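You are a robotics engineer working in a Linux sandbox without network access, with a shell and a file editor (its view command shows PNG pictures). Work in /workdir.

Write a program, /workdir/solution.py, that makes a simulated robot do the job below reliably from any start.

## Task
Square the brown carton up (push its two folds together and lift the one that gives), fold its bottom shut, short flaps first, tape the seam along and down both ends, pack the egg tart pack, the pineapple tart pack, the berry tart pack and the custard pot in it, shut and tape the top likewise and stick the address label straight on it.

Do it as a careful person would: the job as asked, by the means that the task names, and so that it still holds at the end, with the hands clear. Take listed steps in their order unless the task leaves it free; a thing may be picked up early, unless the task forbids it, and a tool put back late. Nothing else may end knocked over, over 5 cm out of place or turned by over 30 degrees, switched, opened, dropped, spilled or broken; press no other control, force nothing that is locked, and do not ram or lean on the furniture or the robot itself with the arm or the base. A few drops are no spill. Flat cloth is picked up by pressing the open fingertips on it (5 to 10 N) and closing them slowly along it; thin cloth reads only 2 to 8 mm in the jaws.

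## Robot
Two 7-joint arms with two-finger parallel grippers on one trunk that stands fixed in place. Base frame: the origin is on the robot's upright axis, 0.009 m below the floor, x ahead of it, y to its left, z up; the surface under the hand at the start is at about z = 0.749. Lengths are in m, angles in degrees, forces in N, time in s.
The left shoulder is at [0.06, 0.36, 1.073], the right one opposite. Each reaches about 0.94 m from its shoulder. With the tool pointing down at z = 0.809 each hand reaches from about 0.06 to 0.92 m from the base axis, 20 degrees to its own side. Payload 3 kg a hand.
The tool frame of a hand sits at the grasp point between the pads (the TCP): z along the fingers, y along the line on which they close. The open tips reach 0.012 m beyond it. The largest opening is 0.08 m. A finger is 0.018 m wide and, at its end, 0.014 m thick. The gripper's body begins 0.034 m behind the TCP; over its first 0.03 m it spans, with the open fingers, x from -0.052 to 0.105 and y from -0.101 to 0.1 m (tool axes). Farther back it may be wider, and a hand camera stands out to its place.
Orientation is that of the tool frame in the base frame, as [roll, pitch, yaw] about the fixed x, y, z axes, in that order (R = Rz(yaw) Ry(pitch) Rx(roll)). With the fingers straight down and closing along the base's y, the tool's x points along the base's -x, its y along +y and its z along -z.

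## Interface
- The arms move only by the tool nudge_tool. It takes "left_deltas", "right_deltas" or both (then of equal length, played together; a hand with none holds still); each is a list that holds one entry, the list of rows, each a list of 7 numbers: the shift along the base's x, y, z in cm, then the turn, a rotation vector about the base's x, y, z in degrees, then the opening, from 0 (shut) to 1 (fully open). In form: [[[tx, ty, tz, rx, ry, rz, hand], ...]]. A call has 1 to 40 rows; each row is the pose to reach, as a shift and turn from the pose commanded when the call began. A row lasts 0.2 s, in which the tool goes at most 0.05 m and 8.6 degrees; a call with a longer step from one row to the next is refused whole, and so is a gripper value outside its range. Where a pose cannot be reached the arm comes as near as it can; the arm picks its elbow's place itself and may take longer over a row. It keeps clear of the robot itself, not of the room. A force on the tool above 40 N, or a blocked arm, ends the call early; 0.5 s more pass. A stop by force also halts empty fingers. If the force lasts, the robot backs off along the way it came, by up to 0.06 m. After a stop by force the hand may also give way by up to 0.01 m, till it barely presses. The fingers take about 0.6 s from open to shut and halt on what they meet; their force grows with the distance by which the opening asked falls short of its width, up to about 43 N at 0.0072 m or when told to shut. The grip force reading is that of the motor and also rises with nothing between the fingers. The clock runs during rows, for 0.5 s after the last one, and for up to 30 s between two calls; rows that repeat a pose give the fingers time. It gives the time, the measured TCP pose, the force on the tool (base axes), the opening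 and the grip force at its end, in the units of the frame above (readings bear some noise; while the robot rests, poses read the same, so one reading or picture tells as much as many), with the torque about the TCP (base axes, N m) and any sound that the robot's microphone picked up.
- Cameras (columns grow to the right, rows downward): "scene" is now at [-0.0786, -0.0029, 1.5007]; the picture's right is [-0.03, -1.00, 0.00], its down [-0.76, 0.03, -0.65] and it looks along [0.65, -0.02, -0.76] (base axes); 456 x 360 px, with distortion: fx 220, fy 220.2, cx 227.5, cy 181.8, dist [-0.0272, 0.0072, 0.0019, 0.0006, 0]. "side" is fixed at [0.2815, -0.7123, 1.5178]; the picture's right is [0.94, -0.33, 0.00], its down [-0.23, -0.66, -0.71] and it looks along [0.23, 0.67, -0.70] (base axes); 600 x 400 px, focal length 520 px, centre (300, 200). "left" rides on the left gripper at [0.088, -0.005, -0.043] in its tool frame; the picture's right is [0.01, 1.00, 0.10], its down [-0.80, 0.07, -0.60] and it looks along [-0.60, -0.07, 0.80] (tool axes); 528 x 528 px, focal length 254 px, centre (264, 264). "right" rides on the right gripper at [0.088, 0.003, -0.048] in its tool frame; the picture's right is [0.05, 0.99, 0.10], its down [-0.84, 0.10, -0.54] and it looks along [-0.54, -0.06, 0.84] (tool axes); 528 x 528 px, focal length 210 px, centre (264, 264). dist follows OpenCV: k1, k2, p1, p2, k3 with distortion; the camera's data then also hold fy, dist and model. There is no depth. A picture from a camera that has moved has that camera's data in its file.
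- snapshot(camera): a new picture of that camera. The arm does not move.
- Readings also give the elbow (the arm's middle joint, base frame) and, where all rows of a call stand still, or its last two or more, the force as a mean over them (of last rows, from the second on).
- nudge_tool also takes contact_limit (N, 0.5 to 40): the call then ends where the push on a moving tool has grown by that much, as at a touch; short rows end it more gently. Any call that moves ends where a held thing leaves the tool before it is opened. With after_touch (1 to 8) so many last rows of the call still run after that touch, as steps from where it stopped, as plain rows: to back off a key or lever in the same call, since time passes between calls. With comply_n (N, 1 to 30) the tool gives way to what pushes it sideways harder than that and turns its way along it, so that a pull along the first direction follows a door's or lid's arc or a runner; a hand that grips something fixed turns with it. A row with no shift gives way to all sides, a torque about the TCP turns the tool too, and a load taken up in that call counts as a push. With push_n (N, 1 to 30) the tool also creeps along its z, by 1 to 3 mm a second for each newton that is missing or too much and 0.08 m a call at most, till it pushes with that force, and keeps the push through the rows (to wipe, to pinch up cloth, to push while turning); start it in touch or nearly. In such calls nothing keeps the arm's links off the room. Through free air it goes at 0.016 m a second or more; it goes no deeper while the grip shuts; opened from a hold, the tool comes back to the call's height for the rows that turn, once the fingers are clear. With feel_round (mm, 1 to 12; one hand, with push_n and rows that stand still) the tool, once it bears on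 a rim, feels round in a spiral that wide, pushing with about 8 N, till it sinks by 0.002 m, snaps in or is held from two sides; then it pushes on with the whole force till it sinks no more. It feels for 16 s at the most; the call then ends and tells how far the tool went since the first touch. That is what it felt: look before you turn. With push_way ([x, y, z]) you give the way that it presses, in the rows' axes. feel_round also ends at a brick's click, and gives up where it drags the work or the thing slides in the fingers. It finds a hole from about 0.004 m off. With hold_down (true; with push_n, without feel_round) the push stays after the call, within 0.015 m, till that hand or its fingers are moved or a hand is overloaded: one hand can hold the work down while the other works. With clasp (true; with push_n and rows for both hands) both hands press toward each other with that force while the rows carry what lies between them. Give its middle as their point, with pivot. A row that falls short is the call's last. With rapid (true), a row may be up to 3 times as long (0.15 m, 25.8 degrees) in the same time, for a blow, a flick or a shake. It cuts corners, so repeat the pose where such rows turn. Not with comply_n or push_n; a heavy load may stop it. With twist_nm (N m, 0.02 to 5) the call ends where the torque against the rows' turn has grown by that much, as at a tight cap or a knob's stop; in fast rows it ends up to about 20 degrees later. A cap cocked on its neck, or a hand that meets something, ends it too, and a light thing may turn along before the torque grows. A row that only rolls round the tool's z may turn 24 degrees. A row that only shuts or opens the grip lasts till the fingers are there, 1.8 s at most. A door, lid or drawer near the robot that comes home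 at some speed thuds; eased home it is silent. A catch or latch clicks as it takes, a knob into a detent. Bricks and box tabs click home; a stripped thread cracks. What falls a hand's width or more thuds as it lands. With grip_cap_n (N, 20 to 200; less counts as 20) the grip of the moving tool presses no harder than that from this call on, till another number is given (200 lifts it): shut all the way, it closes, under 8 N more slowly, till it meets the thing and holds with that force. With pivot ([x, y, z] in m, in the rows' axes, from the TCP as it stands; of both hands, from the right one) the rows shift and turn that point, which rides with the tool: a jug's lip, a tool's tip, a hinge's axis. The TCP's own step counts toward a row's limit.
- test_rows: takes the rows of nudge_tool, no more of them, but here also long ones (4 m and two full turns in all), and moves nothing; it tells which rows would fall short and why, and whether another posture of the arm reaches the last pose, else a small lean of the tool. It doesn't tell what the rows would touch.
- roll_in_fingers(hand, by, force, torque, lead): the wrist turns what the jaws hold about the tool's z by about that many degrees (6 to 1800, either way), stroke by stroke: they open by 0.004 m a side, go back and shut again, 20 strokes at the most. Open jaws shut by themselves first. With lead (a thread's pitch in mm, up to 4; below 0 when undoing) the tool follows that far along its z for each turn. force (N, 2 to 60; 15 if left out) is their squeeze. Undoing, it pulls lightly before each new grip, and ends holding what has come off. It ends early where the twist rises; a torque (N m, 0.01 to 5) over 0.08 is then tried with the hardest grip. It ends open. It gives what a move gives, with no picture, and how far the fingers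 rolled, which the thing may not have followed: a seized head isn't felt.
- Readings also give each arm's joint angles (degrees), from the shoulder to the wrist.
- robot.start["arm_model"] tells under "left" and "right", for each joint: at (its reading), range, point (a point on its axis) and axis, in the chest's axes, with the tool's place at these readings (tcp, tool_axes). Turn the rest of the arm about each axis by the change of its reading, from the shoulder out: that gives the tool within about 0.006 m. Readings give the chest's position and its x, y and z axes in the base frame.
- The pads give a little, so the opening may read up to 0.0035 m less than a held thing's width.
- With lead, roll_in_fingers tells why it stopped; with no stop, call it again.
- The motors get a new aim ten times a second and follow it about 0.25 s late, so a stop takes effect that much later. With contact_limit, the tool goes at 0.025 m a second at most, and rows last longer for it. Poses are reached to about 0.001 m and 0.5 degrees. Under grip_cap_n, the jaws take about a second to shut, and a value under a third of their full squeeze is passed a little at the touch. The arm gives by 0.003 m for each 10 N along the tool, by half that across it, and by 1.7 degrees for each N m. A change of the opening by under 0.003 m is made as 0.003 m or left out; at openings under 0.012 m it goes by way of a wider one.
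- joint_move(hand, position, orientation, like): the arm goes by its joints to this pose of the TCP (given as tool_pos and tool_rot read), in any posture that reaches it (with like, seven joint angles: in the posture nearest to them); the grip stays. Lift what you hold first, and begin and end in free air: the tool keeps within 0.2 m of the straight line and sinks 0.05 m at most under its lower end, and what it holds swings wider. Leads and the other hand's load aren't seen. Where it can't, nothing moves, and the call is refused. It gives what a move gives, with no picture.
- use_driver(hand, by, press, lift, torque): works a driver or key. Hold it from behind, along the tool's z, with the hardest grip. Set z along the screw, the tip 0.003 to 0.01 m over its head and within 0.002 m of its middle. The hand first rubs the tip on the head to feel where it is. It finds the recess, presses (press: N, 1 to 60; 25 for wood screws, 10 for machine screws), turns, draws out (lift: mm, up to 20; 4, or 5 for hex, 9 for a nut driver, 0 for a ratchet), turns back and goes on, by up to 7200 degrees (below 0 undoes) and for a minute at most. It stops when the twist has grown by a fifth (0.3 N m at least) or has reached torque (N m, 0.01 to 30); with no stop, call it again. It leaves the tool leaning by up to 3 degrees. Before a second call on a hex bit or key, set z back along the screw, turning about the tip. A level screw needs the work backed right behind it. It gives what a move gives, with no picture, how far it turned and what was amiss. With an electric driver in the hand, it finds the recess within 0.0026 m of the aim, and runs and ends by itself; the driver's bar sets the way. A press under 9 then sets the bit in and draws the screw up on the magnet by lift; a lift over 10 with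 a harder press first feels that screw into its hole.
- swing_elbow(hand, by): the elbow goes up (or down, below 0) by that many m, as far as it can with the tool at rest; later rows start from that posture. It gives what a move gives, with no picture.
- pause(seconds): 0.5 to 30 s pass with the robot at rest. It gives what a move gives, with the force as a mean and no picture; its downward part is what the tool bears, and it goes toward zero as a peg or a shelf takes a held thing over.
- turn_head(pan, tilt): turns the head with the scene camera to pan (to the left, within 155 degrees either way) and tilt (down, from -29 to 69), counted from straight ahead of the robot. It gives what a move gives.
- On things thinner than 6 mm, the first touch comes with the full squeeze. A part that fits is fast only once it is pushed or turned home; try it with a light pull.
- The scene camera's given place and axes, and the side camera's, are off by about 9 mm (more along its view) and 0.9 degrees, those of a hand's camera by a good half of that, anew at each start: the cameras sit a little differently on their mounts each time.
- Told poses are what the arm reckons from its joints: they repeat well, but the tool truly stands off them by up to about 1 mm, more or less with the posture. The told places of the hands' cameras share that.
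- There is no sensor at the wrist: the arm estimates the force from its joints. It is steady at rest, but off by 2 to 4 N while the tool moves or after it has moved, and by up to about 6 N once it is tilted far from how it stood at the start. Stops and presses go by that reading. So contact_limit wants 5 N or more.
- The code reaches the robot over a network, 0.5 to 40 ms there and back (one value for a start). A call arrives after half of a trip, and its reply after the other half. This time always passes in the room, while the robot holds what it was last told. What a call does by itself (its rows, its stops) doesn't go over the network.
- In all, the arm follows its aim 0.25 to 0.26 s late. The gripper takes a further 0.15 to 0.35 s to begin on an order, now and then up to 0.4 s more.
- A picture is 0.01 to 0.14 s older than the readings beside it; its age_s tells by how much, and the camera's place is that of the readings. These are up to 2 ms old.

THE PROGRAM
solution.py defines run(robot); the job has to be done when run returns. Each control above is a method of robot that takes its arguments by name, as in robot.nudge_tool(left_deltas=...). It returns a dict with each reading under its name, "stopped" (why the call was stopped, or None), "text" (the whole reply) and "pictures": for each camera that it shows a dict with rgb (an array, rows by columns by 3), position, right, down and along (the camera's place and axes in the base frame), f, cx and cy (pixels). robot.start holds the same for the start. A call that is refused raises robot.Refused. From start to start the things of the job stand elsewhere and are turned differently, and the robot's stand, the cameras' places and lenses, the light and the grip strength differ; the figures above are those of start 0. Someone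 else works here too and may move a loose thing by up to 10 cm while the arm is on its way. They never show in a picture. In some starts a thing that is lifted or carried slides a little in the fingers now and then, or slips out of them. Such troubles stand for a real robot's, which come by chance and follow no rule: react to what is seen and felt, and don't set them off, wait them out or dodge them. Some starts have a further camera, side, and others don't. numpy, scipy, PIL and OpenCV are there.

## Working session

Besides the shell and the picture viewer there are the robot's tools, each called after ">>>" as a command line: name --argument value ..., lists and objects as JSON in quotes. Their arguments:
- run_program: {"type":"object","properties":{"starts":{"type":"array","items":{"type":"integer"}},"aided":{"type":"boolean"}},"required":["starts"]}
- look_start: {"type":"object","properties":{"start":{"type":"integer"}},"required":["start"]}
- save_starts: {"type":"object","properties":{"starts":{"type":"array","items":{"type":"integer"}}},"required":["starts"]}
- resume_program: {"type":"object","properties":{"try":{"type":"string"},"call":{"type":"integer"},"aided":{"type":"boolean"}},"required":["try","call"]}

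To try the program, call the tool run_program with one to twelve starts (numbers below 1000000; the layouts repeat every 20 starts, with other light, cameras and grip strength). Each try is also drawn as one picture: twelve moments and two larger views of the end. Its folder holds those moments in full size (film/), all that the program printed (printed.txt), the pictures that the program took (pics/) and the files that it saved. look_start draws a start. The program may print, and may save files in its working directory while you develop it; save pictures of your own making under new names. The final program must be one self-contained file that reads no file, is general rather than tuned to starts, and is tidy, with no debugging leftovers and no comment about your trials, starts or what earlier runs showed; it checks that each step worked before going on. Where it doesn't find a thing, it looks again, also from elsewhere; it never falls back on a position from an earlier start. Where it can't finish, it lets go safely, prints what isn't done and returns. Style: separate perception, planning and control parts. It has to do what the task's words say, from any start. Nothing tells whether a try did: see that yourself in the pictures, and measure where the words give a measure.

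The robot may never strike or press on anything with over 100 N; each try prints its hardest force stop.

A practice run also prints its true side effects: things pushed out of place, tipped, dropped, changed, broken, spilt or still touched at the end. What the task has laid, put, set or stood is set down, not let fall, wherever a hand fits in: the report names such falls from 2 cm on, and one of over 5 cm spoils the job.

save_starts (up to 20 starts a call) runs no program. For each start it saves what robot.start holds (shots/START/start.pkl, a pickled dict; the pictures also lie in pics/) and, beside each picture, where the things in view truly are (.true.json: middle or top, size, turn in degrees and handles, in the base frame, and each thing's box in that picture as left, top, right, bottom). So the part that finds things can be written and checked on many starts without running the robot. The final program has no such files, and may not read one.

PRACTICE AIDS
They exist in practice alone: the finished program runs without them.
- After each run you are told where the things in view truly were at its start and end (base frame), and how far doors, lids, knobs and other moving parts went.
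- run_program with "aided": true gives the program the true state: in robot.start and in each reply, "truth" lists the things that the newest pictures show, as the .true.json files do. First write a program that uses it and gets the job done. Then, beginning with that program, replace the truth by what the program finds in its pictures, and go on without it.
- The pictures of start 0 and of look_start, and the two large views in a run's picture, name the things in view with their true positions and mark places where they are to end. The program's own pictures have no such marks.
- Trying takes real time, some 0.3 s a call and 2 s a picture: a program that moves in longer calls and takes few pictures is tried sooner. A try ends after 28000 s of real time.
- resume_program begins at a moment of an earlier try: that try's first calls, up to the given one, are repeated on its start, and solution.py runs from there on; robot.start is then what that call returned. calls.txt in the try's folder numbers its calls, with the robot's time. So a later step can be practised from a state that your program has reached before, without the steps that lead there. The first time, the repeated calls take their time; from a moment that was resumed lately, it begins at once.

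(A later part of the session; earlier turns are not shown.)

```bash
cd /workdir && dev/lg 067_start13 6 99
```

```text
== 6 tape the bottom @180 t278 (0s)
 still#185 tape gun 0.66 off 1 err -0.1,-0.5,-0.7 
 .186 near R[-1,0,0] w50.0 kbf52 fbf52 
 .187 expect(not touch(*[down],limit=10 R[0,0,5] w50.0 kbf52 fbf52 
 .188 grip({hand: 0},grip_cap_n=200 if R[0,-1,2] w22.0 kbf52 fbf52 
 .189 leave R[1,1,-4] w22.0 kbf52 fbf52 
 still#199 carton 0.80 off 1 err 0.9,-0.5,-0.0 
 .200 hold L[-1,0,11] w67.0 R[-1,2,-2] w22.0 
 .201 near R[2,0,-6] w22.0 
 .202 roll R[2,-2,-2] w22.3 !'rip,rip'}
 .203 roll R[1,0,2] w22.0 !'rip'}
 .204 make way L[0,-1,0] w68.0 
 .205 roll R[1,1,5] w22.0 !'rip,rip,rip,rip'}
 .206 come back L[0,0,-1] w20.2 
 .207 hold again L[-3,3,12] w20.2 
 .208 roll R[-1,6,-4] w22.0 !'rip,rip,rip'}
 .209 roll R[-2,6,-5] w22.3 
 .210 roll R[-2,7,-3] w22.3 !'snap'}
 .211 leave L[0,0,-1] w20.2 R[-1,2,-5] w22.3 
 see#221 carton ls 0.94 moved 3 err -0.4,-0.1,0.2 
== 7 lay the gun down after taping the bottom @221 t358 (165s)
 .224 near R[1,2,-6] w22.0 
 .225 touch(*[down]) R[1,0,-2] w22.0 !{'stopped': 'row 5 (right hand): touch'}
 .226 grip({hand: opening}) R[0,0,0] w50.0 
 .227 leave]) R[0,1,-2] w50.0 
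 see#229 tape gun r 0.72 moved 3 err 0.5,-1.0,-0.3 
== 8 lay the carton on its side @229 t373 (193s)
 still#238 carton 0.75 off 1 err -0.4,-0.1,0.2 
 .239 near L[0,1,1] w40.0 R[2,1,1] w40.0 
 .240 squeeze L[-3,4,2] w40.0 R[4,-3,2] w40.0 
 .241 squeeze L[-5,7,3] w39.6 R[6,-5,1] w40.0 
 .242 squeeze L[-7,10,4] w39.6 R[6,-8,2] w40.0 
 .243 squeeze L[-8,13,5] w39.6 R[7,-9,-1] w40.0 
 .244 carry],0.1,turning=25) L[-7,12,1] w40.0 R[6,-11,-4] w40.0 
 .245 lower L[-8,12,1] w40.0 R[7,-9,1] w40.0 
 .246 leave L[-1,0,0] w40.0 R[2,4,1] w40.0 
 see#256 carton lrs 0.85 moved 4 err 0.9,-0.1,0.0 
== 9 stand the carton up @256 t414 (253s)
 still#261 carton 0.76 off 4 err 0.9,-0.1,0.0 
 .262 near R[1,1,-2] w29.5 
 .263 grip({right: 0},grip_cap_n=20) R[1,1,-1] w3.2 
 .264 tip],0.1,turning=25) R[0,1,4] w3.2 
 .265 grip({right: 0.02}) R[1,3,1] w20.5 
 .266 leave]) R[1,2,2] w20.5 
 see#274 carton lrs 0.89 moved 1 err 0.7,-0.2,0.3 
== 10 spread the top flaps @274 t442 (292s)
 still#281 carton 0.77 off 1 err 0.7,-0.2,0.3 
 .282 near] + [bend L[2,-2,6] w60.1 R[-1,1,6] w59.8 ktf-88 ftf-86 
 .283 wait(6) L[2,-1,5] w59.8 R[0,2,6] w59.8 ktf-88 ftf-86 
 .284 leave L[0,0,-1] w60.1 R[-2,0,-1] w59.8 ktf-51 ftf-50 
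 see#291 carton lrs 0.83 moved 2 err 0.4,0.1,0.5 top+y=-49.8 top-y=-51.8 
== 11 pack item 1 of 4 @291 t471 (332s)
 still#295 egg tart 0.82 off 2 err -0.7,-0.4,-0.1 
 .296 near L[-1,0,1] w69.1 ktf-51 ftf-50 
 .297 expect(not touch(*[down],limit=10 L[-1,0,0] w69.1 ktf-51 ftf-50 
 .298 grip({hand: 0},grip_cap_n=200 if L[0,0,0] w56.9 ktf-51 ftf-50 
 .299 leave L[-1,0,0] w56.9 ktf-51 ftf-50 
 still#304 carton 0.76 off 3 err 0.4,0.1,0.5 
 .305 near L[0,0,-1] w56.9 ktf-51 ftf-50 
 .306 touch(*[down]) L[1,1,-2] w56.9 ftf-50 
 .307 grip({hand: opening}) L[1,1,-1] w66.6 ftf-50 
 .308 clear L[1,1,-1] w66.6 ktf-51 ftf-50 
 .309 grip({hand: 0}) L[1,1,-1] w0.0 ktf-51 ftf-50 
 .310 behind L[1,0,2] w0.0 ftf-50 
 .311 push],0.03,turning=15) L[1,0,1] w0.0 ktf-51 ftf-50 
 .312 grip({hand: opening}) L[1,0,1] w24.8 ktf-51 ftf-50 
 .313 grip({hand: opening}) L[1,0,1] w47.9 ktf-51 ftf-50 
 .314 grip({hand: opening}) L[1,0,1] w68.0 ktf-51 ftf-50 
 .315 grip({hand: opening}) L[1,0,1] w50.0 ktf-51 ftf-50 
 .316 leave]) L[-1,0,0] w50.0 ktf-51 ftf-50 
 see#318 egg tart l 0.92 moved 4 err -1.8,-0.2,-0.3 
 see#324 carton lrs 0.84 moved 8 err 0.4,0.2,0.3 
== 12 pack item 2 of 4 @324 t514 (395s)
 still#328 pineapple 0.97 off 1 err 0.7,-0.1,-0.1 
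 .329 near L[-1,1,1] w71.3 ktf-51 ftf-50 
 .330 expect(not touch(*[down],limit=10 L[1,0,2] w71.3 ktf-51 ftf-50 !{'stopped': 'row 4 (left hand): touch'}
!! Trouble: the hand met something on its way to the pineapple tart pack.
 .331 withdraw(hand) L[0,1,1] w71.3 ktf-51 ftf-50 
 .334 views = eyes.locate(world.carton) L[0,2,0] w79.9 R[0,0,0] w79.6 ktf-51 ftf-50 
 see#338 carton lrs 0.82 moved 0 err 0.2,0.4,0.4 
 see#338 pineapple lrs 0.34 moved 0 err -58.9,7.0,-0.1 ! FAILED
 see#344 pineapple lrs 0.36 moved 0 err -58.9,7.0,-0.1 ! FAILED
 see#344 pineapple lrs 0.96 0.96 0.96 moved 60 err 0.6,0.3,-0.1 
 see#344 berry tar lrs 0.66 moved 0 err 0.1,-0.0,-0.3 
 see#344 custard p lrs 0.91 moved 1 err 0.2,-1.5,0.0 
 see#344 tape gun lrs 0.83 moved 1 err 0.4,-1.0,-0.5 
!!! gave up the hand met something on its way to the pineapple tart pack
```

```bash
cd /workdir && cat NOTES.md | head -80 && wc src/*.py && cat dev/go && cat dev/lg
```

```text
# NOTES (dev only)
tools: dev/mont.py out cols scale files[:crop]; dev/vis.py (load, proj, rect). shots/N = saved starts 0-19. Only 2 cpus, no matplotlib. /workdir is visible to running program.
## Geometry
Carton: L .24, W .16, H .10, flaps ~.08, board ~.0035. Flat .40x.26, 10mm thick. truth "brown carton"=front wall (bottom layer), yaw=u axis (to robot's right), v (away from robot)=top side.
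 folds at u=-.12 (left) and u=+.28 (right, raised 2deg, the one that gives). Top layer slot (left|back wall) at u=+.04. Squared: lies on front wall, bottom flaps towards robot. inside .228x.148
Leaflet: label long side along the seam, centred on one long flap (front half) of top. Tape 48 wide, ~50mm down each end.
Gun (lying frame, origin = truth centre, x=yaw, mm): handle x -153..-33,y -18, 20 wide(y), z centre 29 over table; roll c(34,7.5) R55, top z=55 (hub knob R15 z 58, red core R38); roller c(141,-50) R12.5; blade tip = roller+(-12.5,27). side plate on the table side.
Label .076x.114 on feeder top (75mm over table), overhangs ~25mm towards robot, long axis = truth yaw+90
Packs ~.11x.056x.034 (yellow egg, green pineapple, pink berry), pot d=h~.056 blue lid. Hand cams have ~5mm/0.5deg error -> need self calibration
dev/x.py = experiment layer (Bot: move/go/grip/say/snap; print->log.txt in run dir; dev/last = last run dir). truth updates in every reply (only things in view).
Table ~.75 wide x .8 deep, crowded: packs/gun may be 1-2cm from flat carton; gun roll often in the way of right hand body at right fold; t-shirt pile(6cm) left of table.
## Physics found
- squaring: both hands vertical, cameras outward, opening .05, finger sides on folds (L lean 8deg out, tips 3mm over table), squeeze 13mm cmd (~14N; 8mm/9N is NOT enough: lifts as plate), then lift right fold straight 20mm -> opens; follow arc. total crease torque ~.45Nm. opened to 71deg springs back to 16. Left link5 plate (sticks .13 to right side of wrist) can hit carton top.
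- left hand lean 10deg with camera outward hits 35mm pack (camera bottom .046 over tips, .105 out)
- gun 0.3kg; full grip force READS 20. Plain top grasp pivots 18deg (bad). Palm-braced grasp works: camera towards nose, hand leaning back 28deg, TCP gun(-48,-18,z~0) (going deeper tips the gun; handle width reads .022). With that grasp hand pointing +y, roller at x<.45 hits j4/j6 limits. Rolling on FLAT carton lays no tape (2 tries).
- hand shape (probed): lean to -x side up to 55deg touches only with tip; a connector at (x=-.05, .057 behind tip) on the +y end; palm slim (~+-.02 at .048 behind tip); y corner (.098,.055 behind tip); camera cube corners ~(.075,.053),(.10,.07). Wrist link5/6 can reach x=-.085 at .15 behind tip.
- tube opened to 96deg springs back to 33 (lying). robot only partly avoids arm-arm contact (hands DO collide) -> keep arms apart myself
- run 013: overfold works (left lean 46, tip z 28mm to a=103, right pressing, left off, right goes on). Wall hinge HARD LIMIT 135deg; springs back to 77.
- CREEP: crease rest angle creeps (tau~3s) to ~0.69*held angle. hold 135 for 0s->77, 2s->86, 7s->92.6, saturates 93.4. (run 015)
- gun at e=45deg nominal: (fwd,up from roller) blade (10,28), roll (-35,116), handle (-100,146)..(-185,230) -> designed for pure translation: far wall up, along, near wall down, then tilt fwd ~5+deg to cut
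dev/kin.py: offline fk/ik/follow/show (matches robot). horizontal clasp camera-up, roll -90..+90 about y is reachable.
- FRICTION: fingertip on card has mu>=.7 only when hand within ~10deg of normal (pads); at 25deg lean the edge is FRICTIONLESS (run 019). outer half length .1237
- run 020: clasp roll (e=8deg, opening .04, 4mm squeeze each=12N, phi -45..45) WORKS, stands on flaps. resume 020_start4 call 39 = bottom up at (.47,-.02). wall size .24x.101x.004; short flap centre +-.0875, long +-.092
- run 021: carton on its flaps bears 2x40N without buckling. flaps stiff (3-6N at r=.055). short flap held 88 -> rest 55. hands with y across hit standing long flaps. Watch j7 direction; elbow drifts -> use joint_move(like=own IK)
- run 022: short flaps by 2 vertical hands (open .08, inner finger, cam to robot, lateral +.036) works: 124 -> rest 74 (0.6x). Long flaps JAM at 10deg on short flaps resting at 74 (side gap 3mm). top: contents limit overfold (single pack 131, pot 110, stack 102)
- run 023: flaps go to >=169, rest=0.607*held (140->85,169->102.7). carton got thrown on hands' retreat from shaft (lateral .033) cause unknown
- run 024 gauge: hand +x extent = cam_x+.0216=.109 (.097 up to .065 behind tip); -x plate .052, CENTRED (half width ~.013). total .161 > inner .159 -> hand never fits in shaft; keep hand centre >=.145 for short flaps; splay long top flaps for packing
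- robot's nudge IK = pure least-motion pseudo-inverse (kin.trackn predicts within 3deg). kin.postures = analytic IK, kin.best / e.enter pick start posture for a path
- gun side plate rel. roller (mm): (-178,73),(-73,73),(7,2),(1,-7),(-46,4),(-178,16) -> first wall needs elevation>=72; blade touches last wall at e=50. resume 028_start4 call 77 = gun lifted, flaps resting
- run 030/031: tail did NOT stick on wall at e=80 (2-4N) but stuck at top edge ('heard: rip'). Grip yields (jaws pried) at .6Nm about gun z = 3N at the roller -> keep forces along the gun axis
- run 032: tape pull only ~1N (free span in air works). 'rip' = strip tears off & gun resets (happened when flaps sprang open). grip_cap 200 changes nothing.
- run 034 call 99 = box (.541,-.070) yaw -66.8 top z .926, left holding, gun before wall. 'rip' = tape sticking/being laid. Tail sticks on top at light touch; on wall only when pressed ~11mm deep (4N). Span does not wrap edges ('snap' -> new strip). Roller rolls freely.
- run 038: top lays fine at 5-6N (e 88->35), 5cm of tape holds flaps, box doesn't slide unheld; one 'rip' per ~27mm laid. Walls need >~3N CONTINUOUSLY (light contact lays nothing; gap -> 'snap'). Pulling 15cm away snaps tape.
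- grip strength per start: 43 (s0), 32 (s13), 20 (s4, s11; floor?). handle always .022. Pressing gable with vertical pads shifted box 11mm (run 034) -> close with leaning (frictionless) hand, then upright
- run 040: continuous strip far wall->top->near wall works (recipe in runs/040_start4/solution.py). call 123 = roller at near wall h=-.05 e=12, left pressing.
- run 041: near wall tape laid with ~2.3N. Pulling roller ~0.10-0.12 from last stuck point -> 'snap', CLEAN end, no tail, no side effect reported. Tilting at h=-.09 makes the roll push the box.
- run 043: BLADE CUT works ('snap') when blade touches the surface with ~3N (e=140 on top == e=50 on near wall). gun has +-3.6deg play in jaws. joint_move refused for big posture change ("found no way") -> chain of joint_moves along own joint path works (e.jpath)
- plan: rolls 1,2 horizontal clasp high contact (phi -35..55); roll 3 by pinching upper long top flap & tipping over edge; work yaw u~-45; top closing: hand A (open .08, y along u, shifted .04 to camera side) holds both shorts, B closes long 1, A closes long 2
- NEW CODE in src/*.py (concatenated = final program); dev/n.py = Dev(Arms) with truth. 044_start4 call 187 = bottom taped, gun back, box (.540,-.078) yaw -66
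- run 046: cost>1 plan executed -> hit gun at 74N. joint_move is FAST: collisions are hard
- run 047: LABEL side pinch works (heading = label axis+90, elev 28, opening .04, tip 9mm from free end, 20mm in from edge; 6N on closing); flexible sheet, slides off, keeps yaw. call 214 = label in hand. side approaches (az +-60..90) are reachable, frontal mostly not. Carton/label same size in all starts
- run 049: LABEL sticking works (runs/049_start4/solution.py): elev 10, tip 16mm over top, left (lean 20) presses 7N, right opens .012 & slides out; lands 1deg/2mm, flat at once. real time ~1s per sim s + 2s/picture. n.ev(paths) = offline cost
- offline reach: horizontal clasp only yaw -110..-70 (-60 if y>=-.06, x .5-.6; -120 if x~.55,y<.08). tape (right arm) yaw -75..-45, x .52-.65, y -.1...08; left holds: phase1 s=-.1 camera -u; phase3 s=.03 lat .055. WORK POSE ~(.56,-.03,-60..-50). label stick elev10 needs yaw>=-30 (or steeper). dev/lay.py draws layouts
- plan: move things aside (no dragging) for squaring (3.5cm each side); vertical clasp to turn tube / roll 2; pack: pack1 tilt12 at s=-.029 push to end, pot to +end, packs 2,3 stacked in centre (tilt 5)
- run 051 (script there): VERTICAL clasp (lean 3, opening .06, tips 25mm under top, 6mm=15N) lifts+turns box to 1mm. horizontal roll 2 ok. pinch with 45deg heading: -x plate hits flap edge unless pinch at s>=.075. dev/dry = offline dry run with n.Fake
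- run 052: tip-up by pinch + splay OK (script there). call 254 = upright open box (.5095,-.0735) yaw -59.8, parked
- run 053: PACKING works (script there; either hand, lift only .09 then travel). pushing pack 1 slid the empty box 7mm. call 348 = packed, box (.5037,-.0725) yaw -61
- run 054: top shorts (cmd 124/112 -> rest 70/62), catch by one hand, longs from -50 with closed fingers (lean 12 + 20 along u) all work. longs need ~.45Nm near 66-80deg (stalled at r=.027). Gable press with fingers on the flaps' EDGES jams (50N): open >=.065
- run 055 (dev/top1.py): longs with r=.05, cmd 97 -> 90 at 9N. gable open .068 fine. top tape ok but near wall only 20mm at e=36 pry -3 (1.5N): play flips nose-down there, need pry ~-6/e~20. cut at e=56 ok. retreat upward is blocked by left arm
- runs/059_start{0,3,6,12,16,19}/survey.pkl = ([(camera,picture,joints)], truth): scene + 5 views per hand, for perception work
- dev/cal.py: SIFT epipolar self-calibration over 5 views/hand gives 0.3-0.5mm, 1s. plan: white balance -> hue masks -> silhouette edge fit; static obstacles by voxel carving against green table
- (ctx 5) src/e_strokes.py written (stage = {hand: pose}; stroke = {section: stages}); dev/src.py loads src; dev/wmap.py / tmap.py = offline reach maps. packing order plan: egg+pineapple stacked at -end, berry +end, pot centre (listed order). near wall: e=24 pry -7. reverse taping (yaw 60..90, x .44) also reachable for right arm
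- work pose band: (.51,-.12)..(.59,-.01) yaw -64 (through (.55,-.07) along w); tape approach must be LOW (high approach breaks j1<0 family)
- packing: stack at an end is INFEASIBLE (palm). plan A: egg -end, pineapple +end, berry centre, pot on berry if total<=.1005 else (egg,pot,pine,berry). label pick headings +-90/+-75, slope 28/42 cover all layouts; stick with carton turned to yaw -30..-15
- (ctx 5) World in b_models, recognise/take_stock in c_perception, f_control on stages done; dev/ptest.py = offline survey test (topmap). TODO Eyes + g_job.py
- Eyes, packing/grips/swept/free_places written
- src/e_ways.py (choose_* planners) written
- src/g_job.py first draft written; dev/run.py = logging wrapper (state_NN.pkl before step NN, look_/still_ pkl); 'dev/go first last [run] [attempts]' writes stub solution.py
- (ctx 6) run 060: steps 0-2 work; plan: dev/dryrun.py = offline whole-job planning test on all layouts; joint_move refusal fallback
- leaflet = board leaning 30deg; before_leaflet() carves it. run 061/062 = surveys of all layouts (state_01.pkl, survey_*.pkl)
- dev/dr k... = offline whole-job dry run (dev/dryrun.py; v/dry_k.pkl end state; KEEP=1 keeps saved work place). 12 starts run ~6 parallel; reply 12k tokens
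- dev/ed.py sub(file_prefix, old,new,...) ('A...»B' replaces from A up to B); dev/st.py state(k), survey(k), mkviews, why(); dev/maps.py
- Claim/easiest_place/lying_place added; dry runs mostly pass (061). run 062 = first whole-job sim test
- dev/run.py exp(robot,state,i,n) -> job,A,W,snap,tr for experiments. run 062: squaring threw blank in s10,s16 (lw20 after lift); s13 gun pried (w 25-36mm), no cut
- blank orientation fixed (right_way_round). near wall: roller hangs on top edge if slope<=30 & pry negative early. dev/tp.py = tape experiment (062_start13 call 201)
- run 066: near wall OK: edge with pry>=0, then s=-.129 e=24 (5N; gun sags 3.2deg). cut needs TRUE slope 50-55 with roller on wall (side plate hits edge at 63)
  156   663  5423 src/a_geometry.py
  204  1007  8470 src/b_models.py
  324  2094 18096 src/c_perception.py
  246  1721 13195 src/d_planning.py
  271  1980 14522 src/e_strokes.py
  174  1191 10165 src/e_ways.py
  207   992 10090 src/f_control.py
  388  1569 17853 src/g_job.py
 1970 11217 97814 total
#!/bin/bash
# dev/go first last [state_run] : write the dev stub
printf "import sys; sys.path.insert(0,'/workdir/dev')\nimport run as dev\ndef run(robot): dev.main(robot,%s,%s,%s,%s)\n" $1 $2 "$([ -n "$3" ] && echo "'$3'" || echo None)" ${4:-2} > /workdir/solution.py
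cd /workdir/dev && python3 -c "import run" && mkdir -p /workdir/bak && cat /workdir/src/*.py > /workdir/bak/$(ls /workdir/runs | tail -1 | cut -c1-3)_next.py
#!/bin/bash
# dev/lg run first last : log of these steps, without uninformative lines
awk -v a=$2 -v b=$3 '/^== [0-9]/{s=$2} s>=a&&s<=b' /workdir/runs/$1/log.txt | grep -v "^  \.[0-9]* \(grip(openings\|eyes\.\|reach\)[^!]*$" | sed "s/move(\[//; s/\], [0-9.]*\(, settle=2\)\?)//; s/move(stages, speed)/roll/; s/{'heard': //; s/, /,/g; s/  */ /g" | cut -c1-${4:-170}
```

```bash
cd /workdir && cat src/g_job.py
```

```text
# ======================================================================================
# The job
# ======================================================================================

ATTEMPTS = 4


def expect(condition, complaint):
    if not condition:
        raise Trouble(complaint)


class Worker:
    """What all steps share: making room, going to a thing, taking it and setting it down."""

    def __init__(self, robot):
        self.world = World()
        self.arms = Arms(robot, self.world)
        self.eyes = Eyes(self.arms, self.world)
        self.work_space = Claim()

    def make_room(self, claim, but_for=None):
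        """Set the loose things that lie in a claim aside."""
        for thing in [thing for thing, _ in self.world.held.values()] + self.world.loose():
            if thing not in (but_for, self.world.label) and (self.hand_with(thing) or claim.covers(thing)):
                self.take(thing)
                self.set_down(thing, free_places(self.world, thing, claim, self.work_space))

    def approach(self, thing, stroke, openings):
        """Go to the start of a stroke on a thing, and see from there that it has not been moved meanwhile."""
        hands = sorted({hand for stage in whole(stroke) for hand in stage})
        self.arms.grip(openings)
        self.arms.reach(whole(stroke))
        if not self.eyes.still_there(thing, hands + ["scene"] * (thing is self.world.carton)):
            planned = thing.but()
            self.eyes.locate(thing)
            expect(thing.offset_from(planned) < 0.003, "the %s is no longer where it was" % thing.name)
            self.arms.grip(openings)
            self.arms.reach(whole(stroke))

    def begin(self, stroke, left, right, cartons=()):
        """Make room for a stroke on the carton and go to its start, with the hands opened so far."""
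        self.make_room(Claim(swept(stroke, hands_with(max(left, right)), cartons), cartons[-1:]))
        self.approach(self.world.carton, stroke, {"left": left, "right": right})

    def hand_with(self, thing):
        return next((hand for hand, held in self.world.held.items() if held[0] is thing), None)

    def take(self, thing):
        if self.hand_with(thing):
            return
        arms, (hand, grip, opening) = self.arms, choose_grip(self.world, thing, self.arms.joints())
        stroke = setting_down(hand, thing.frame @ grip)
        self.approach(thing, stroke, {hand: opening})
        arms.move(stroke["near"], 0.12)
        expect(not arms.touch(*stroke["down"], limit=10), "the hand met something on its way to the " + thing.name)
        arms.grip({hand: 0}, grip_cap_n=200 if thing is self.world.gun else 20)
        if abs(arms.width(hand) - thing["width"]) > 0.008:
            arms.grip({hand: opening})
            raise Trouble("the fingers missed the " + thing.name)
        self.world.held[hand] = thing, grip
        arms.move(stroke["leave"], 0.1)
        expect(arms.width(hand) > thing["width"] / 2, "the %s has slipped out" % thing.name)

    def release(self, hand, opening):
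        self.arms.grip({hand: opening})
        return self.world.held.pop(hand)[0]

    def set_down(self, thing, frames):
        """Set a held thing down in the first of these frames that the hand can get to."""
        arms, world, hand = self.arms, self.world, self.hand_with(thing)
        for frame in frames:
            stroke = setting_down(hand, up(-0.002) @ frame @ world.held[hand][1])
            if (room_in(swept(stroke, hands_with(opening_for(thing))), world.obstacles()[1:]) > 0.002
                    and arms.plan(whole(stroke), alone=True)[1] < 0.9):
                arms.reach(whole(stroke))
                arms.move(stroke["near"], 0.1)
                arms.touch(*stroke["down"])
                self.release(hand, opening_for(thing)).frame = frame
                arms.move(stroke["leave"])
                if not recognise(world, thing, self.eyes.views([hand])):
                    self.eyes.locate(thing)
                return
        raise Trouble("there is no place for the " + thing.name)

    def recover(self):
        """After a trouble: hands off the work, and see where things are now."""
        arms, world = self.arms, self.world
        for hand, (thing, _) in list(world.held.items()):
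            if thing is not world.label and arms.width(hand) < thing["width"] / 2:
                del world.held[hand]
                thing.frame = flat(*thing.frame[:2, 3], world.height, yaw_of(thing.frame))
        for hand in HANDS:
            if path_clearance([arms.pose(hand)], arms.balls()[hand], world.obstacles()) < 0.03:
                arms.withdraw(hand)
        if world.feeder:
            views = self.eyes.locate(world.carton)
            for thing in world.loose():
                if not recognise(world, thing, views):
                    self.eyes.locate(thing)

    def let_go(self):
        """Set down what the hands hold, and take them out of the way."""
        for thing, _ in list(self.world.held.values()):
            if thing is not self.world.label:
                self.set_down(thing, free_places(self.world, thing, Claim(), Claim()))
        self.arms.park()


class Job(Worker):
    """The steps of the job. Each can be taken up again after a trouble."""

    def __init__(self, robot):
        super().__init__(robot)
        self.work_place = self.lying_place = self.gun_at_home = self.gun_place = self.label_hold = None

    def steps(self):
        shut = [("fold the short flaps at the %s", self.fold_shorts), ("fold the long flaps at the %s", self.fold_longs),
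                ("tape the %s", self.tape), ("lay the gun down after taping the %s", self.lay_gun_down)]
        return [("find the things", self.survey), ("square the carton up", self.square),
                ("bring the carton between the arms", lambda: self.centre(self.lying_place)), ("turn the carton bottom up", self.turn_bottom_up),
                *((name % "bottom", step) for name, step in shut),
                ("lay the carton on its side", self.lay_on_side), ("stand the carton up", self.stand_up),
                ("spread the top flaps", self.splay),
                *(("pack item %d of 4" % (number + 1), self.pack_next) for number in range(4)),
                *((name % "top", step) for name, step in shut),
                ("turn the carton for the label", self.turn_for_label), ("stick the label on", self.label),
                ("put the gun back", self.return_gun)]

    def survey(self):
        self.eyes.survey()
        self.gun_at_home = self.world.gun.but()
        self.work_place, self.lying_place, self.work_space = choose_work_places(self.world)

    def squeeze(self):
        """The force with which the hands press the carton between them."""
        return (self.arms.force("right") - self.arms.force("left")) @ unit(
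            (self.arms.pose("right") - self.arms.pose("left"))[:3, 3]) / 2

    def see_carton(self, expected, *measures):
        """Find the carton, which ought to be like this now, and measure it."""
        self.world.carton = expected
        self.eyes.locate(expected, PLACE + measures)
        return np.array([expected[measure] for measure in measures])

    def square(self):
        arms, blank = self.arms, self.world.carton
        stroke = squaring(blank)
        _, lifter = stroke["near"][0]
        tube = Carton().but(flat(*at(blank.frame, 0.052, 0, 0), wrap(yaw_of(blank.frame) + 90, 180) - 90))
        self.begin(stroke, 0.05, 0.05, [tube])
        arms.move(stroke["near"][:-1])
        arms.move(stroke["near"][-1:], 0.04, settle=2)
        slack, unloaded = self.squeeze(), arms.force(lifter)[2]
        arms.move(stroke["lift"], 0.025, settle=2)
        if self.squeeze() - slack > 18:
            arms.move((stroke["near"] + stroke["lift"])[::-1], 0.05)
            raise Trouble("the fold does not give")
        arms.move(stroke["raise"], 0.05, settle=2)
        for press in (0.006, 0.007, 0.008):
            if arms.force(lifter)[2] - unloaded < 15:
                stroke = squaring(blank, press)
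                arms.move(stroke["raise"][-1:], settle=2)
        arms.move(stroke["make way"][:1], 0.05)
        arms.move(stroke["make way"][1:], 0.2)
        arms.move(stroke["bend"], 0.05)
        arms.wait(5)
        arms.move(stroke["leave"], 0.06)
        skew, = self.see_carton(tube, "skew")

    def carry(self, frame, tip):
        """Clasp the carton between both hands and bring it into a frame, rolled to `tip`."""
        arms, carton = self.arms, self.world.carton
        goal, opening = carton.but(frame, tip=tip), 0.06 if tip == carton["tip"] else 0.04
        stroke = clasping(carton, goal)
        self.begin(stroke, opening, opening, carry_path(carton, goal, 0))
        arms.move(stroke["near"], 0.08, settle=2)
        slack, wanted = self.squeeze(), 16 if self.world.packed else 11
        for squeeze in np.arange(0.002, 0.013, 0.0015):
            stroke = clasping(carton, goal, squeeze)
            arms.move(stroke["squeeze"], 0.03, settle=2)
            if self.squeeze() - slack > wanted:
                break
        else:
            raise Trouble("the hands do not feel the carton")
        arms.move(stroke["carry"], 0.1, turning=25)
        arms.move(stroke["lower"], 0.04)
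        self.world.carton = goal
        arms.move(stroke["leave"], 0.08)
        self.see_carton(goal)

    def centre(self, frame):
        distance, angle = apart(self.world.carton.frame, frame)
        if distance > 0.02 or angle > 5:
            self.carry(frame, self.world.carton["tip"])

    def turn_bottom_up(self):
        if self.world.carton["tip"] != -180:
            self.centre(self.lying_place)
            self.carry(self.work_place, -180)

    def lay_on_side(self):
        if self.world.carton["tip"] != -270:
            self.centre(self.work_place)
            self.carry(self.lying_place, -270)

    def stand_up(self):
        arms, carton = self.arms, self.world.carton
        goal = carton.but(self.work_place, tip=-360)
        stroke = tipping(carton, goal)
        self.begin(stroke, WIDEST, 0.03, carry_path(carton, goal, 0))
        arms.move(stroke["near"], 0.06)
        arms.grip({"right": 0}, grip_cap_n=20)
        arms.move(stroke["tip"], 0.1, turning=25)
        arms.grip({"right": 0.02})
        arms.move(stroke["leave"])
        self.see_carton(goal)

    def splay(self):
        arms, splayed = self.arms, self.world.carton.bent("top", y=-50)
        stroke = splaying(splayed)
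        self.begin(stroke, 0.06, 0.06)
        arms.move(stroke["near"] + stroke["bend"], 0.06)
        arms.wait(6)
        arms.move(stroke["leave"], 0.08)
        self.see_carton(splayed, "top+y", "top-y")

    def pack_next(self):
        """The first two goods go to the ends of the carton, the others one on the other between them."""
        arms, world, count = self.arms, self.world, len(self.world.packed)
        order = list(world.goods)
        if Carton.BOARD + order[2]["height"] + order[3]["height"] > 0.1:
            order.insert(1, order.pop())
        thing, end = order[count], (-1, 1, 0, 0)[count]
        floor = Carton.BOARD + (order[2]["height"] if count == 3 else 0)
        self.take(thing)
        hand = self.hand_with(thing)
        stroke = min((packing(world.carton, hand, *world.held[hand], end, floor, side) for side in (1, -1)),
                     key=lambda option: arms.plan(whole(option), alone=True)[1])
        self.approach(world.carton, stroke, {})
        expect(arms.width(hand) > thing["width"] / 2, "the %s has slipped out" % thing.name)
        arms.move(stroke["near"], 0.1)
        arms.touch(*stroke["down"])
        world.packed.append(self.release(hand, thing["width"] + 0.01))
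        arms.move(stroke["clear"], 0.08)
        if end:
            arms.grip({hand: 0})
            arms.move(stroke["behind"], 0.08)
            arms.move(stroke["push"], 0.03, turning=15)
            for opening in (0.025, 0.048, 0.068, 0.05):
                arms.grip({hand: opening})
        arms.move(stroke["leave"])
        thing.frame = world.carton.frame @ flat(end * (0.056 + thing["width"] / 2), 0, floor + abs(end) * Carton.BOARD, 90)
        recognise(world, thing, self.eyes.views([hand]))
        self.see_carton(world.carton)

    def fold_shorts(self):
        """Bend the short flaps in as far as the carton's content allows, so that they spring back less."""
        arms, world, carton = self.arms, self.world, self.world.carton
        angles = {-1: 150, 1: 150}
        for end, thing in zip(angles, world.packed):
            angles[end] = np.interp(thing["height"], (0.035, 0.056, 0.065), (124, 112, 105))
        stroke = min((folding_shorts(carton, angles, sides) for sides in itertools.product((-1, 1), repeat=2)),
                     key=lambda option: arms.plan(whole(option))[1])
        self.begin(stroke, WIDEST, WIDEST)
        arms.move(stroke["near"], 0.1)
        arms.move(stroke["bend"], 0.045)
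        arms.wait(7)
        arms.move(stroke["leave"], 0.07)
        self.see_carton(carton.bent(carton.upper_end(), x=0.58 * min(angles.values())))

    def fold_longs(self):
        arms, carton, catch = self.arms, self.world.carton, bool(self.world.packed)
        end = carton.upper_end()
        stroke = folding_longs(carton, min(carton[end + "+y"], carton[end + "-y"]) - 12, catch)
        self.begin(stroke, 0, WIDEST * catch)
        if catch:
            arms.move(stroke["near"] + stroke["first"], 0.06)
            arms.grip({"right": 0})
        arms.move(stroke["half"], 0.06)
        arms.move(stroke["bend"], 0.04)
        arms.wait(6)
        arms.move(stroke["leave"], 0.08)
        self.see_carton(carton.bent(end, x=85, y=52), end + "+y", end + "-y")

    def roll_tape(self, stages, speed):
        """How often tape was heard to come off the roll along the stages."""
        self.arms.sounds.clear()
        self.arms.move(stages, speed)
        return self.arms.sounds.count("rip")

    def tape(self):
        arms, world, carton = self.arms, self.world, self.world.carton
        stroke, end = taping(carton), carton.upper_end()
        if not self.hand_with(world.gun):
            self.make_room(Claim(swept(stroke, hands_with(0.068, Gun().but(inv(GUN_GRIP)).balls()))), world.gun)
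            self.gun_place = world.gun.frame
            self.take(world.gun)
        self.approach(carton, stroke, {"left": 0.068})
        arms.move(stroke["hold"], 0.05)
        arms.move(stroke["near"], 0.1)
        self.roll_tape(stroke["first end"], 0.03)
        self.roll_tape(stroke["tack"], 0.03)
        world.carton = carton.bent(end, x=90, y=90)
        arms.move(stroke["make way"], 0.2)
        self.roll_tape(stroke["seam"], 0.05)
        arms.opening["left"] = 0.02
        arms.move(stroke["come back"], 0.2)
        arms.move(stroke["hold again"], 0.04)
        self.roll_tape(stroke["last end"], 0.03)
        for stage in stroke["cut"]:
            self.roll_tape([stage], 0.05)
            if "snap" in arms.sounds:
                break
        arms.move(stroke["leave"], 0.1)
        self.see_carton(world.carton)

    def lay_gun_down(self):
        gun = self.world.gun
        if self.hand_with(gun):
            own_place = [] if self.work_space.covers(gun.but(self.gun_place)) else [self.gun_place]
            self.set_down(gun, own_place + free_places(self.world, gun, Claim(), self.work_space) + [self.gun_place])

    def turn_for_label(self):
        goal = choose_label_place(self.world, self.gun_at_home)
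        if goal.offset_from(self.world.carton) > 0.01:
            self.carry(goal.frame, goal["tip"])

    def peel_label(self):
        arms, world = self.arms, self.world
        choice = choose_label_hold(world, world.carton)
        expect(choice, "the hand cannot get at the label")
        self.label_hold, stroke = choice[0], peeling(world.label, *choice)
        self.make_room(Claim(swept(stroke, hands_with(0.04))))
        self.approach(world.label, stroke, {"right": 0.04})
        arms.move(stroke["near"], 0.1)
        arms.move(stroke["pinch"], 0.04)
        arms.grip({"right": 0})
        world.held["right"] = world.label, inv(world.label.frame) @ arms.pose("right")
        arms.move(stroke["peel"], 0.03)

    def label(self):
        arms, world = self.arms, self.world
        if not self.hand_with(world.label):
            self.eyes.locate(world.label)
            self.peel_label()
        spot = label_spot(world.carton, self.label_hold[0])
        stroke = sticking(spot, self.label_hold, 10)
        self.begin(stroke, 0.03, 0)
        arms.move(stroke["lay"], 0.04)
        arms.move(stroke["near"], 0.1)
        arms.move(stroke["pin"], 0.03)
        self.release("right", 0.012).frame = spot
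        arms.move(stroke["let go"], 0.02)
        arms.move(stroke["leave"], 0.1)
        arms.move(stroke["rub"], 0.06)
        self.eyes.locate(world.label)

    def return_gun(self):
        gun = self.world.gun
        if self.hand_with(gun) or gun.offset_from(self.gun_at_home) > 0.02:
            self.take(gun)
            self.set_down(gun, [self.gun_at_home.frame])

    def attempt(self, step):
        for attempts_left in reversed(range(ATTEMPTS)):
            try:
                return step()
            except Trouble as trouble:
                print("Trouble: %s." % trouble)
                self.recover()
                if not attempts_left:
                    raise


def run(robot):
    job = Job(robot)
    to_do = job.steps()
    try:
        while to_do:
            job.attempt(to_do[0][1])
            del to_do[0]
    except Trouble as trouble:
        print("Giving up: %s. Not done: %s." % (trouble, "; ".join(name for name, _ in to_do)))
    try:
        job.let_go()
    except Trouble as trouble:
        print("The hands could not be cleared: %s." % trouble)
```

```bash
cd /workdir && cat src/f_control.py
```

```text
# ======================================================================================
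# Control
# ======================================================================================

ROW_TIME, MOST_ROWS = 0.2, 40


class Arms:
    """Both arms: poses in, robot calls out."""

    def __init__(self, robot, world):
        self.robot, self.world, self.reading = robot, world, robot.start
        self.aim = {hand: self.pose(hand) for hand in HANDS}
        self.opening = {hand: min(self.width(hand), WIDEST) for hand in HANDS}
        self.sounds = []

    def pose(self, hand):
        rotation = Rotation.from_euler("xyz", self.reading[hand + "_tool_rot"], degrees=True)
        return pose(self.reading[hand + "_tool_pos"], rotation.as_matrix())

    def force(self, hand):
        return np.array(self.reading[hand + "_wrist_force"])

    def width(self, hand):
        return self.reading[hand + "_gripper_width"]

    def joints(self):
        return {hand: np.array(self.reading[hand + "_joint angles"]) for hand in HANDS}

    def balls(self):
        return {hand: hand_balls(self.width(hand), self.world.load(hand)) for hand in HANDS}

    def _call(self, control, **arguments):
        self.reading = getattr(self.robot, control)(**arguments)
        self.sounds += [sound for sound in self.reading.get("heard", "").split(", ") if sound]
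        for hand, (thing, grip) in self.world.held.items():
            thing.frame = self.pose(hand) @ inv(grip)

    def _play(self, rows, **options):
        """Send rows of poses ({hand: poses}). False if the robot stopped on the way."""
        for first in range(0, max(map(len, rows.values())), MOST_ROWS):
            part = {hand: poses[first:first + MOST_ROWS] for hand, poses in rows.items()}
            deltas = {hand + "_deltas": [[[*map(float, (row[:3, 3] - self.aim[hand][:3, 3]) * 100),
                                           *map(float, rotation_between(self.aim[hand], row)),
                                           float(np.clip(self.opening[hand] / WIDEST, 0, 1))] for row in poses]]
                      for hand, poses in part.items()}
            self._call("nudge_tool", **deltas, **options)
            if self.reading["stopped"] or any("out of reach" in key for key in self.reading):
                self.aim.update({hand: self.pose(hand) for hand in part})
                return False
            self.aim.update({hand: poses[-1] for hand, poses in part.items()})
        return True

    def try_move(self, stages, speed=0.15, turning=35, settle=0, **options):
        """Go through stages in straight lines. False if stopped on the way."""
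        now = {hand: self.aim[hand] for stage in stages for hand in stage}
        rows = subdivide([now] + stages, speed * ROW_TIME, turning * ROW_TIME)
        return self._play({hand: poses[1:] + poses[-1:] * settle for hand, poses in rows.items()}, **options)

    def move(self, stages, speed=0.15, **options):
        if not self.try_move(stages, speed, **options):
            raise Trouble("a move was cut short (%s)" % (self.reading["stopped"] or "out of reach"))

    def touch(self, stage, limit=6):
        """Go slowly toward a stage. True if something was met before it."""
        return not self.try_move([stage], 0.025, contact_limit=limit)

    def withdraw(self, hand, length=0.06):
        return self.try_move([{hand: up(0.01) @ self.aim[hand] @ up(-length)}], 0.06)

    def grip(self, openings, **options):
        if not options and all(self.opening[hand] == opening for hand, opening in openings.items()):
            return
        self.opening.update(openings)
        self._play({hand: [self.aim[hand]] * 2 for hand in openings}, **options)

    def wait(self, seconds):
        self._call("pause", seconds=seconds)

    def plan(self, stages, alone=False):
        return plan_stroke(stages, self.joints(), self.balls(), self.world.obstacles(), alone)

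    def _routes(self, goals):
        """Routes for a list of (hand, posture), one arm after the other, or None."""
        joints, balls, routes = self.joints(), self.balls(), []
        for hand, goal in goals:
            other_arm = body_balls(OTHER[hand], joints[OTHER[hand]], balls[OTHER[hand]])
            route = plan_route(hand, joints[hand], goal, balls[hand], other_arm, self.world.obstacles())
            if route is None:
                return None
            routes.append((hand, route))
            joints[hand] = goal
        return routes

    def travel(self, goals):
        """Bring arms to postures ({hand: joints}) through free air."""
        orders = list(itertools.permutations(goals.items()))
        orders += [((OTHER[order[0][0]], PARKED), *order) for order in orders]
        routes = next(filter(None, map(self._routes, orders)), None)
        if routes is None:
            raise Trouble("no free way for the arm")
        for hand, route in routes:
            for via in route:
                for leg in short_legs(hand, self.joints()[hand], via):
                    if abs(leg - self.joints()[hand]).max() > 2:
                        self._joint_move(hand, leg)

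    def _joint_move(self, hand, joints):
        target = tool_pose(hand, joints)
        angles = Rotation.from_matrix(target[:3, :3]).as_euler("xyz", degrees=True)
        try:
            self._call("joint_move", hand=hand, position=target[:3, 3].tolist(), orientation=angles.tolist(),
                       like=joints.tolist())
        except self.robot.Refused:
            if abs(joints - self.joints()[hand]).max() < 20:
                return self.move([{hand: target}])
            self._joint_move(hand, (joints + self.joints()[hand]) / 2)
            return self._joint_move(hand, joints)
        self.aim[hand] = self.pose(hand) if self.reading["stopped"] else target
        if self.reading["stopped"]:
            raise Trouble("the arm was stopped (%s)" % self.reading["stopped"])

    def reach(self, stages):
        """Go to each hand's first pose in the stages, in a posture from which the rest can be followed."""
        goals, cost = self.plan(stages)
        idle = [hand for hand in HANDS if not any(hand in stage for stage in stages)]
        if idle and cost > self.plan(stages, alone=True)[1] + 0.15:
            self.park(*idle)
            goals, cost = self.plan(stages)
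        if cost > 1:
            raise Trouble("the work is out of the arms' reach")
        self.travel(goals)

    def park(self, *hands):
        self.travel({hand: PARKED for hand in hands or HANDS})


class Eyes:
    """Takes the cameras where they see the things, and keeps the world up to date."""

    def __init__(self, arms, world):
        self.arms, self.world, self.corrections = arms, world, {}

    def views(self, cameras):
        arms, views = self.arms, []
        arms.wait(0.5)
        bodies = {hand: np.column_stack(body_balls(hand, arms.joints()[hand], hand_balls(arms.width(hand)))) for hand in HANDS}
        for camera in cameras:
            blocks = hand_blocks(arms.pose(camera), arms.width(camera)) if camera in HANDS else []
            balls = np.vstack([body[:9] if hand == camera else body for hand, body in bodies.items()])
            views.append(View(camera, arms.robot.snapshot(camera=camera)["pictures"][camera], blocks, balls))
            if self.corrections:
                views[-1].correct(*self.corrections[camera])
        return views

    def survey(self):
        """See the whole table, learn how the cameras sit, and find all things."""
        self.arms.park()
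        self.arms.robot.turn_head(pan=-3, tilt=50)
        for twist in (0, 25, -25):
            views = self.views(["scene"])
            for hand in HANDS:
                for frame in survey_poses(hand, twist):
                    self.arms.reach([{hand: frame}])
                    views += self.views([hand])
                self.arms.park(hand)
            mounts, spots = calibrate(views)
            for camera, mount in mounts.items():
                self.corrections[camera] = mount, white_balance([view for view in views if view.camera == camera])
            for view in views:
                view.correct(*self.corrections[view.camera])
            missing = take_stock(self.world, views, spots)
            if not missing:
                return
        raise Trouble("not to be seen: " + ", ".join(missing))

    def look_at(self, place, twist=0, height=0.27):
        """Pictures of a place from the head and from the empty hands."""
        stage = {}
        for hand in HANDS:
            if hand not in self.world.held:
                for bearing in (117 + twist, 150, 180, 210):
                    frame = viewpoint(place, -END[hand] * bearing, height)
                    if (path_clearance([frame], hand_balls(WIDEST), self.world.obstacles()) > 0.04
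                            and self.arms.plan([{**stage, hand: frame}], alone=not stage)[1] < 0.6):
                        stage[hand] = frame
                        break
        if stage:
            self.arms.reach([stage])
            self.arms.grip(dict.fromkeys(stage, WIDEST))
        return self.views([*stage, "scene"])

    def locate(self, thing, freedoms=PLACE):
        """Measure where a thing is; if it has gone from its place, seek it from other sides and further off."""
        for twist, height in ((0, 0.27), (35, 0.33), (-25, 0.36)):
            top = max(block.corners()[:, 2].max() for block in thing.blocks())
            views = self.look_at(np.append(thing.frame[:2, 3], (self.world.height + top) / 2), twist, height)
            if recognise(self.world, thing, views, freedoms) or recognise(self.world, thing, views, freedoms, anywhere=True):
                return views
        raise Trouble("the %s is not to be seen" % thing.name)

    def still_there(self, thing, cameras):
        """Whether the cameras, as they stand, see a thing in its known place."""
        twin, score = fit(thing, self.views(cameras), PLACE, self.world.hiding(thing), (0.012, 0.008, 0.004))
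        return score > GOOD_FIT and twin.offset_from(thing) < 0.006
```

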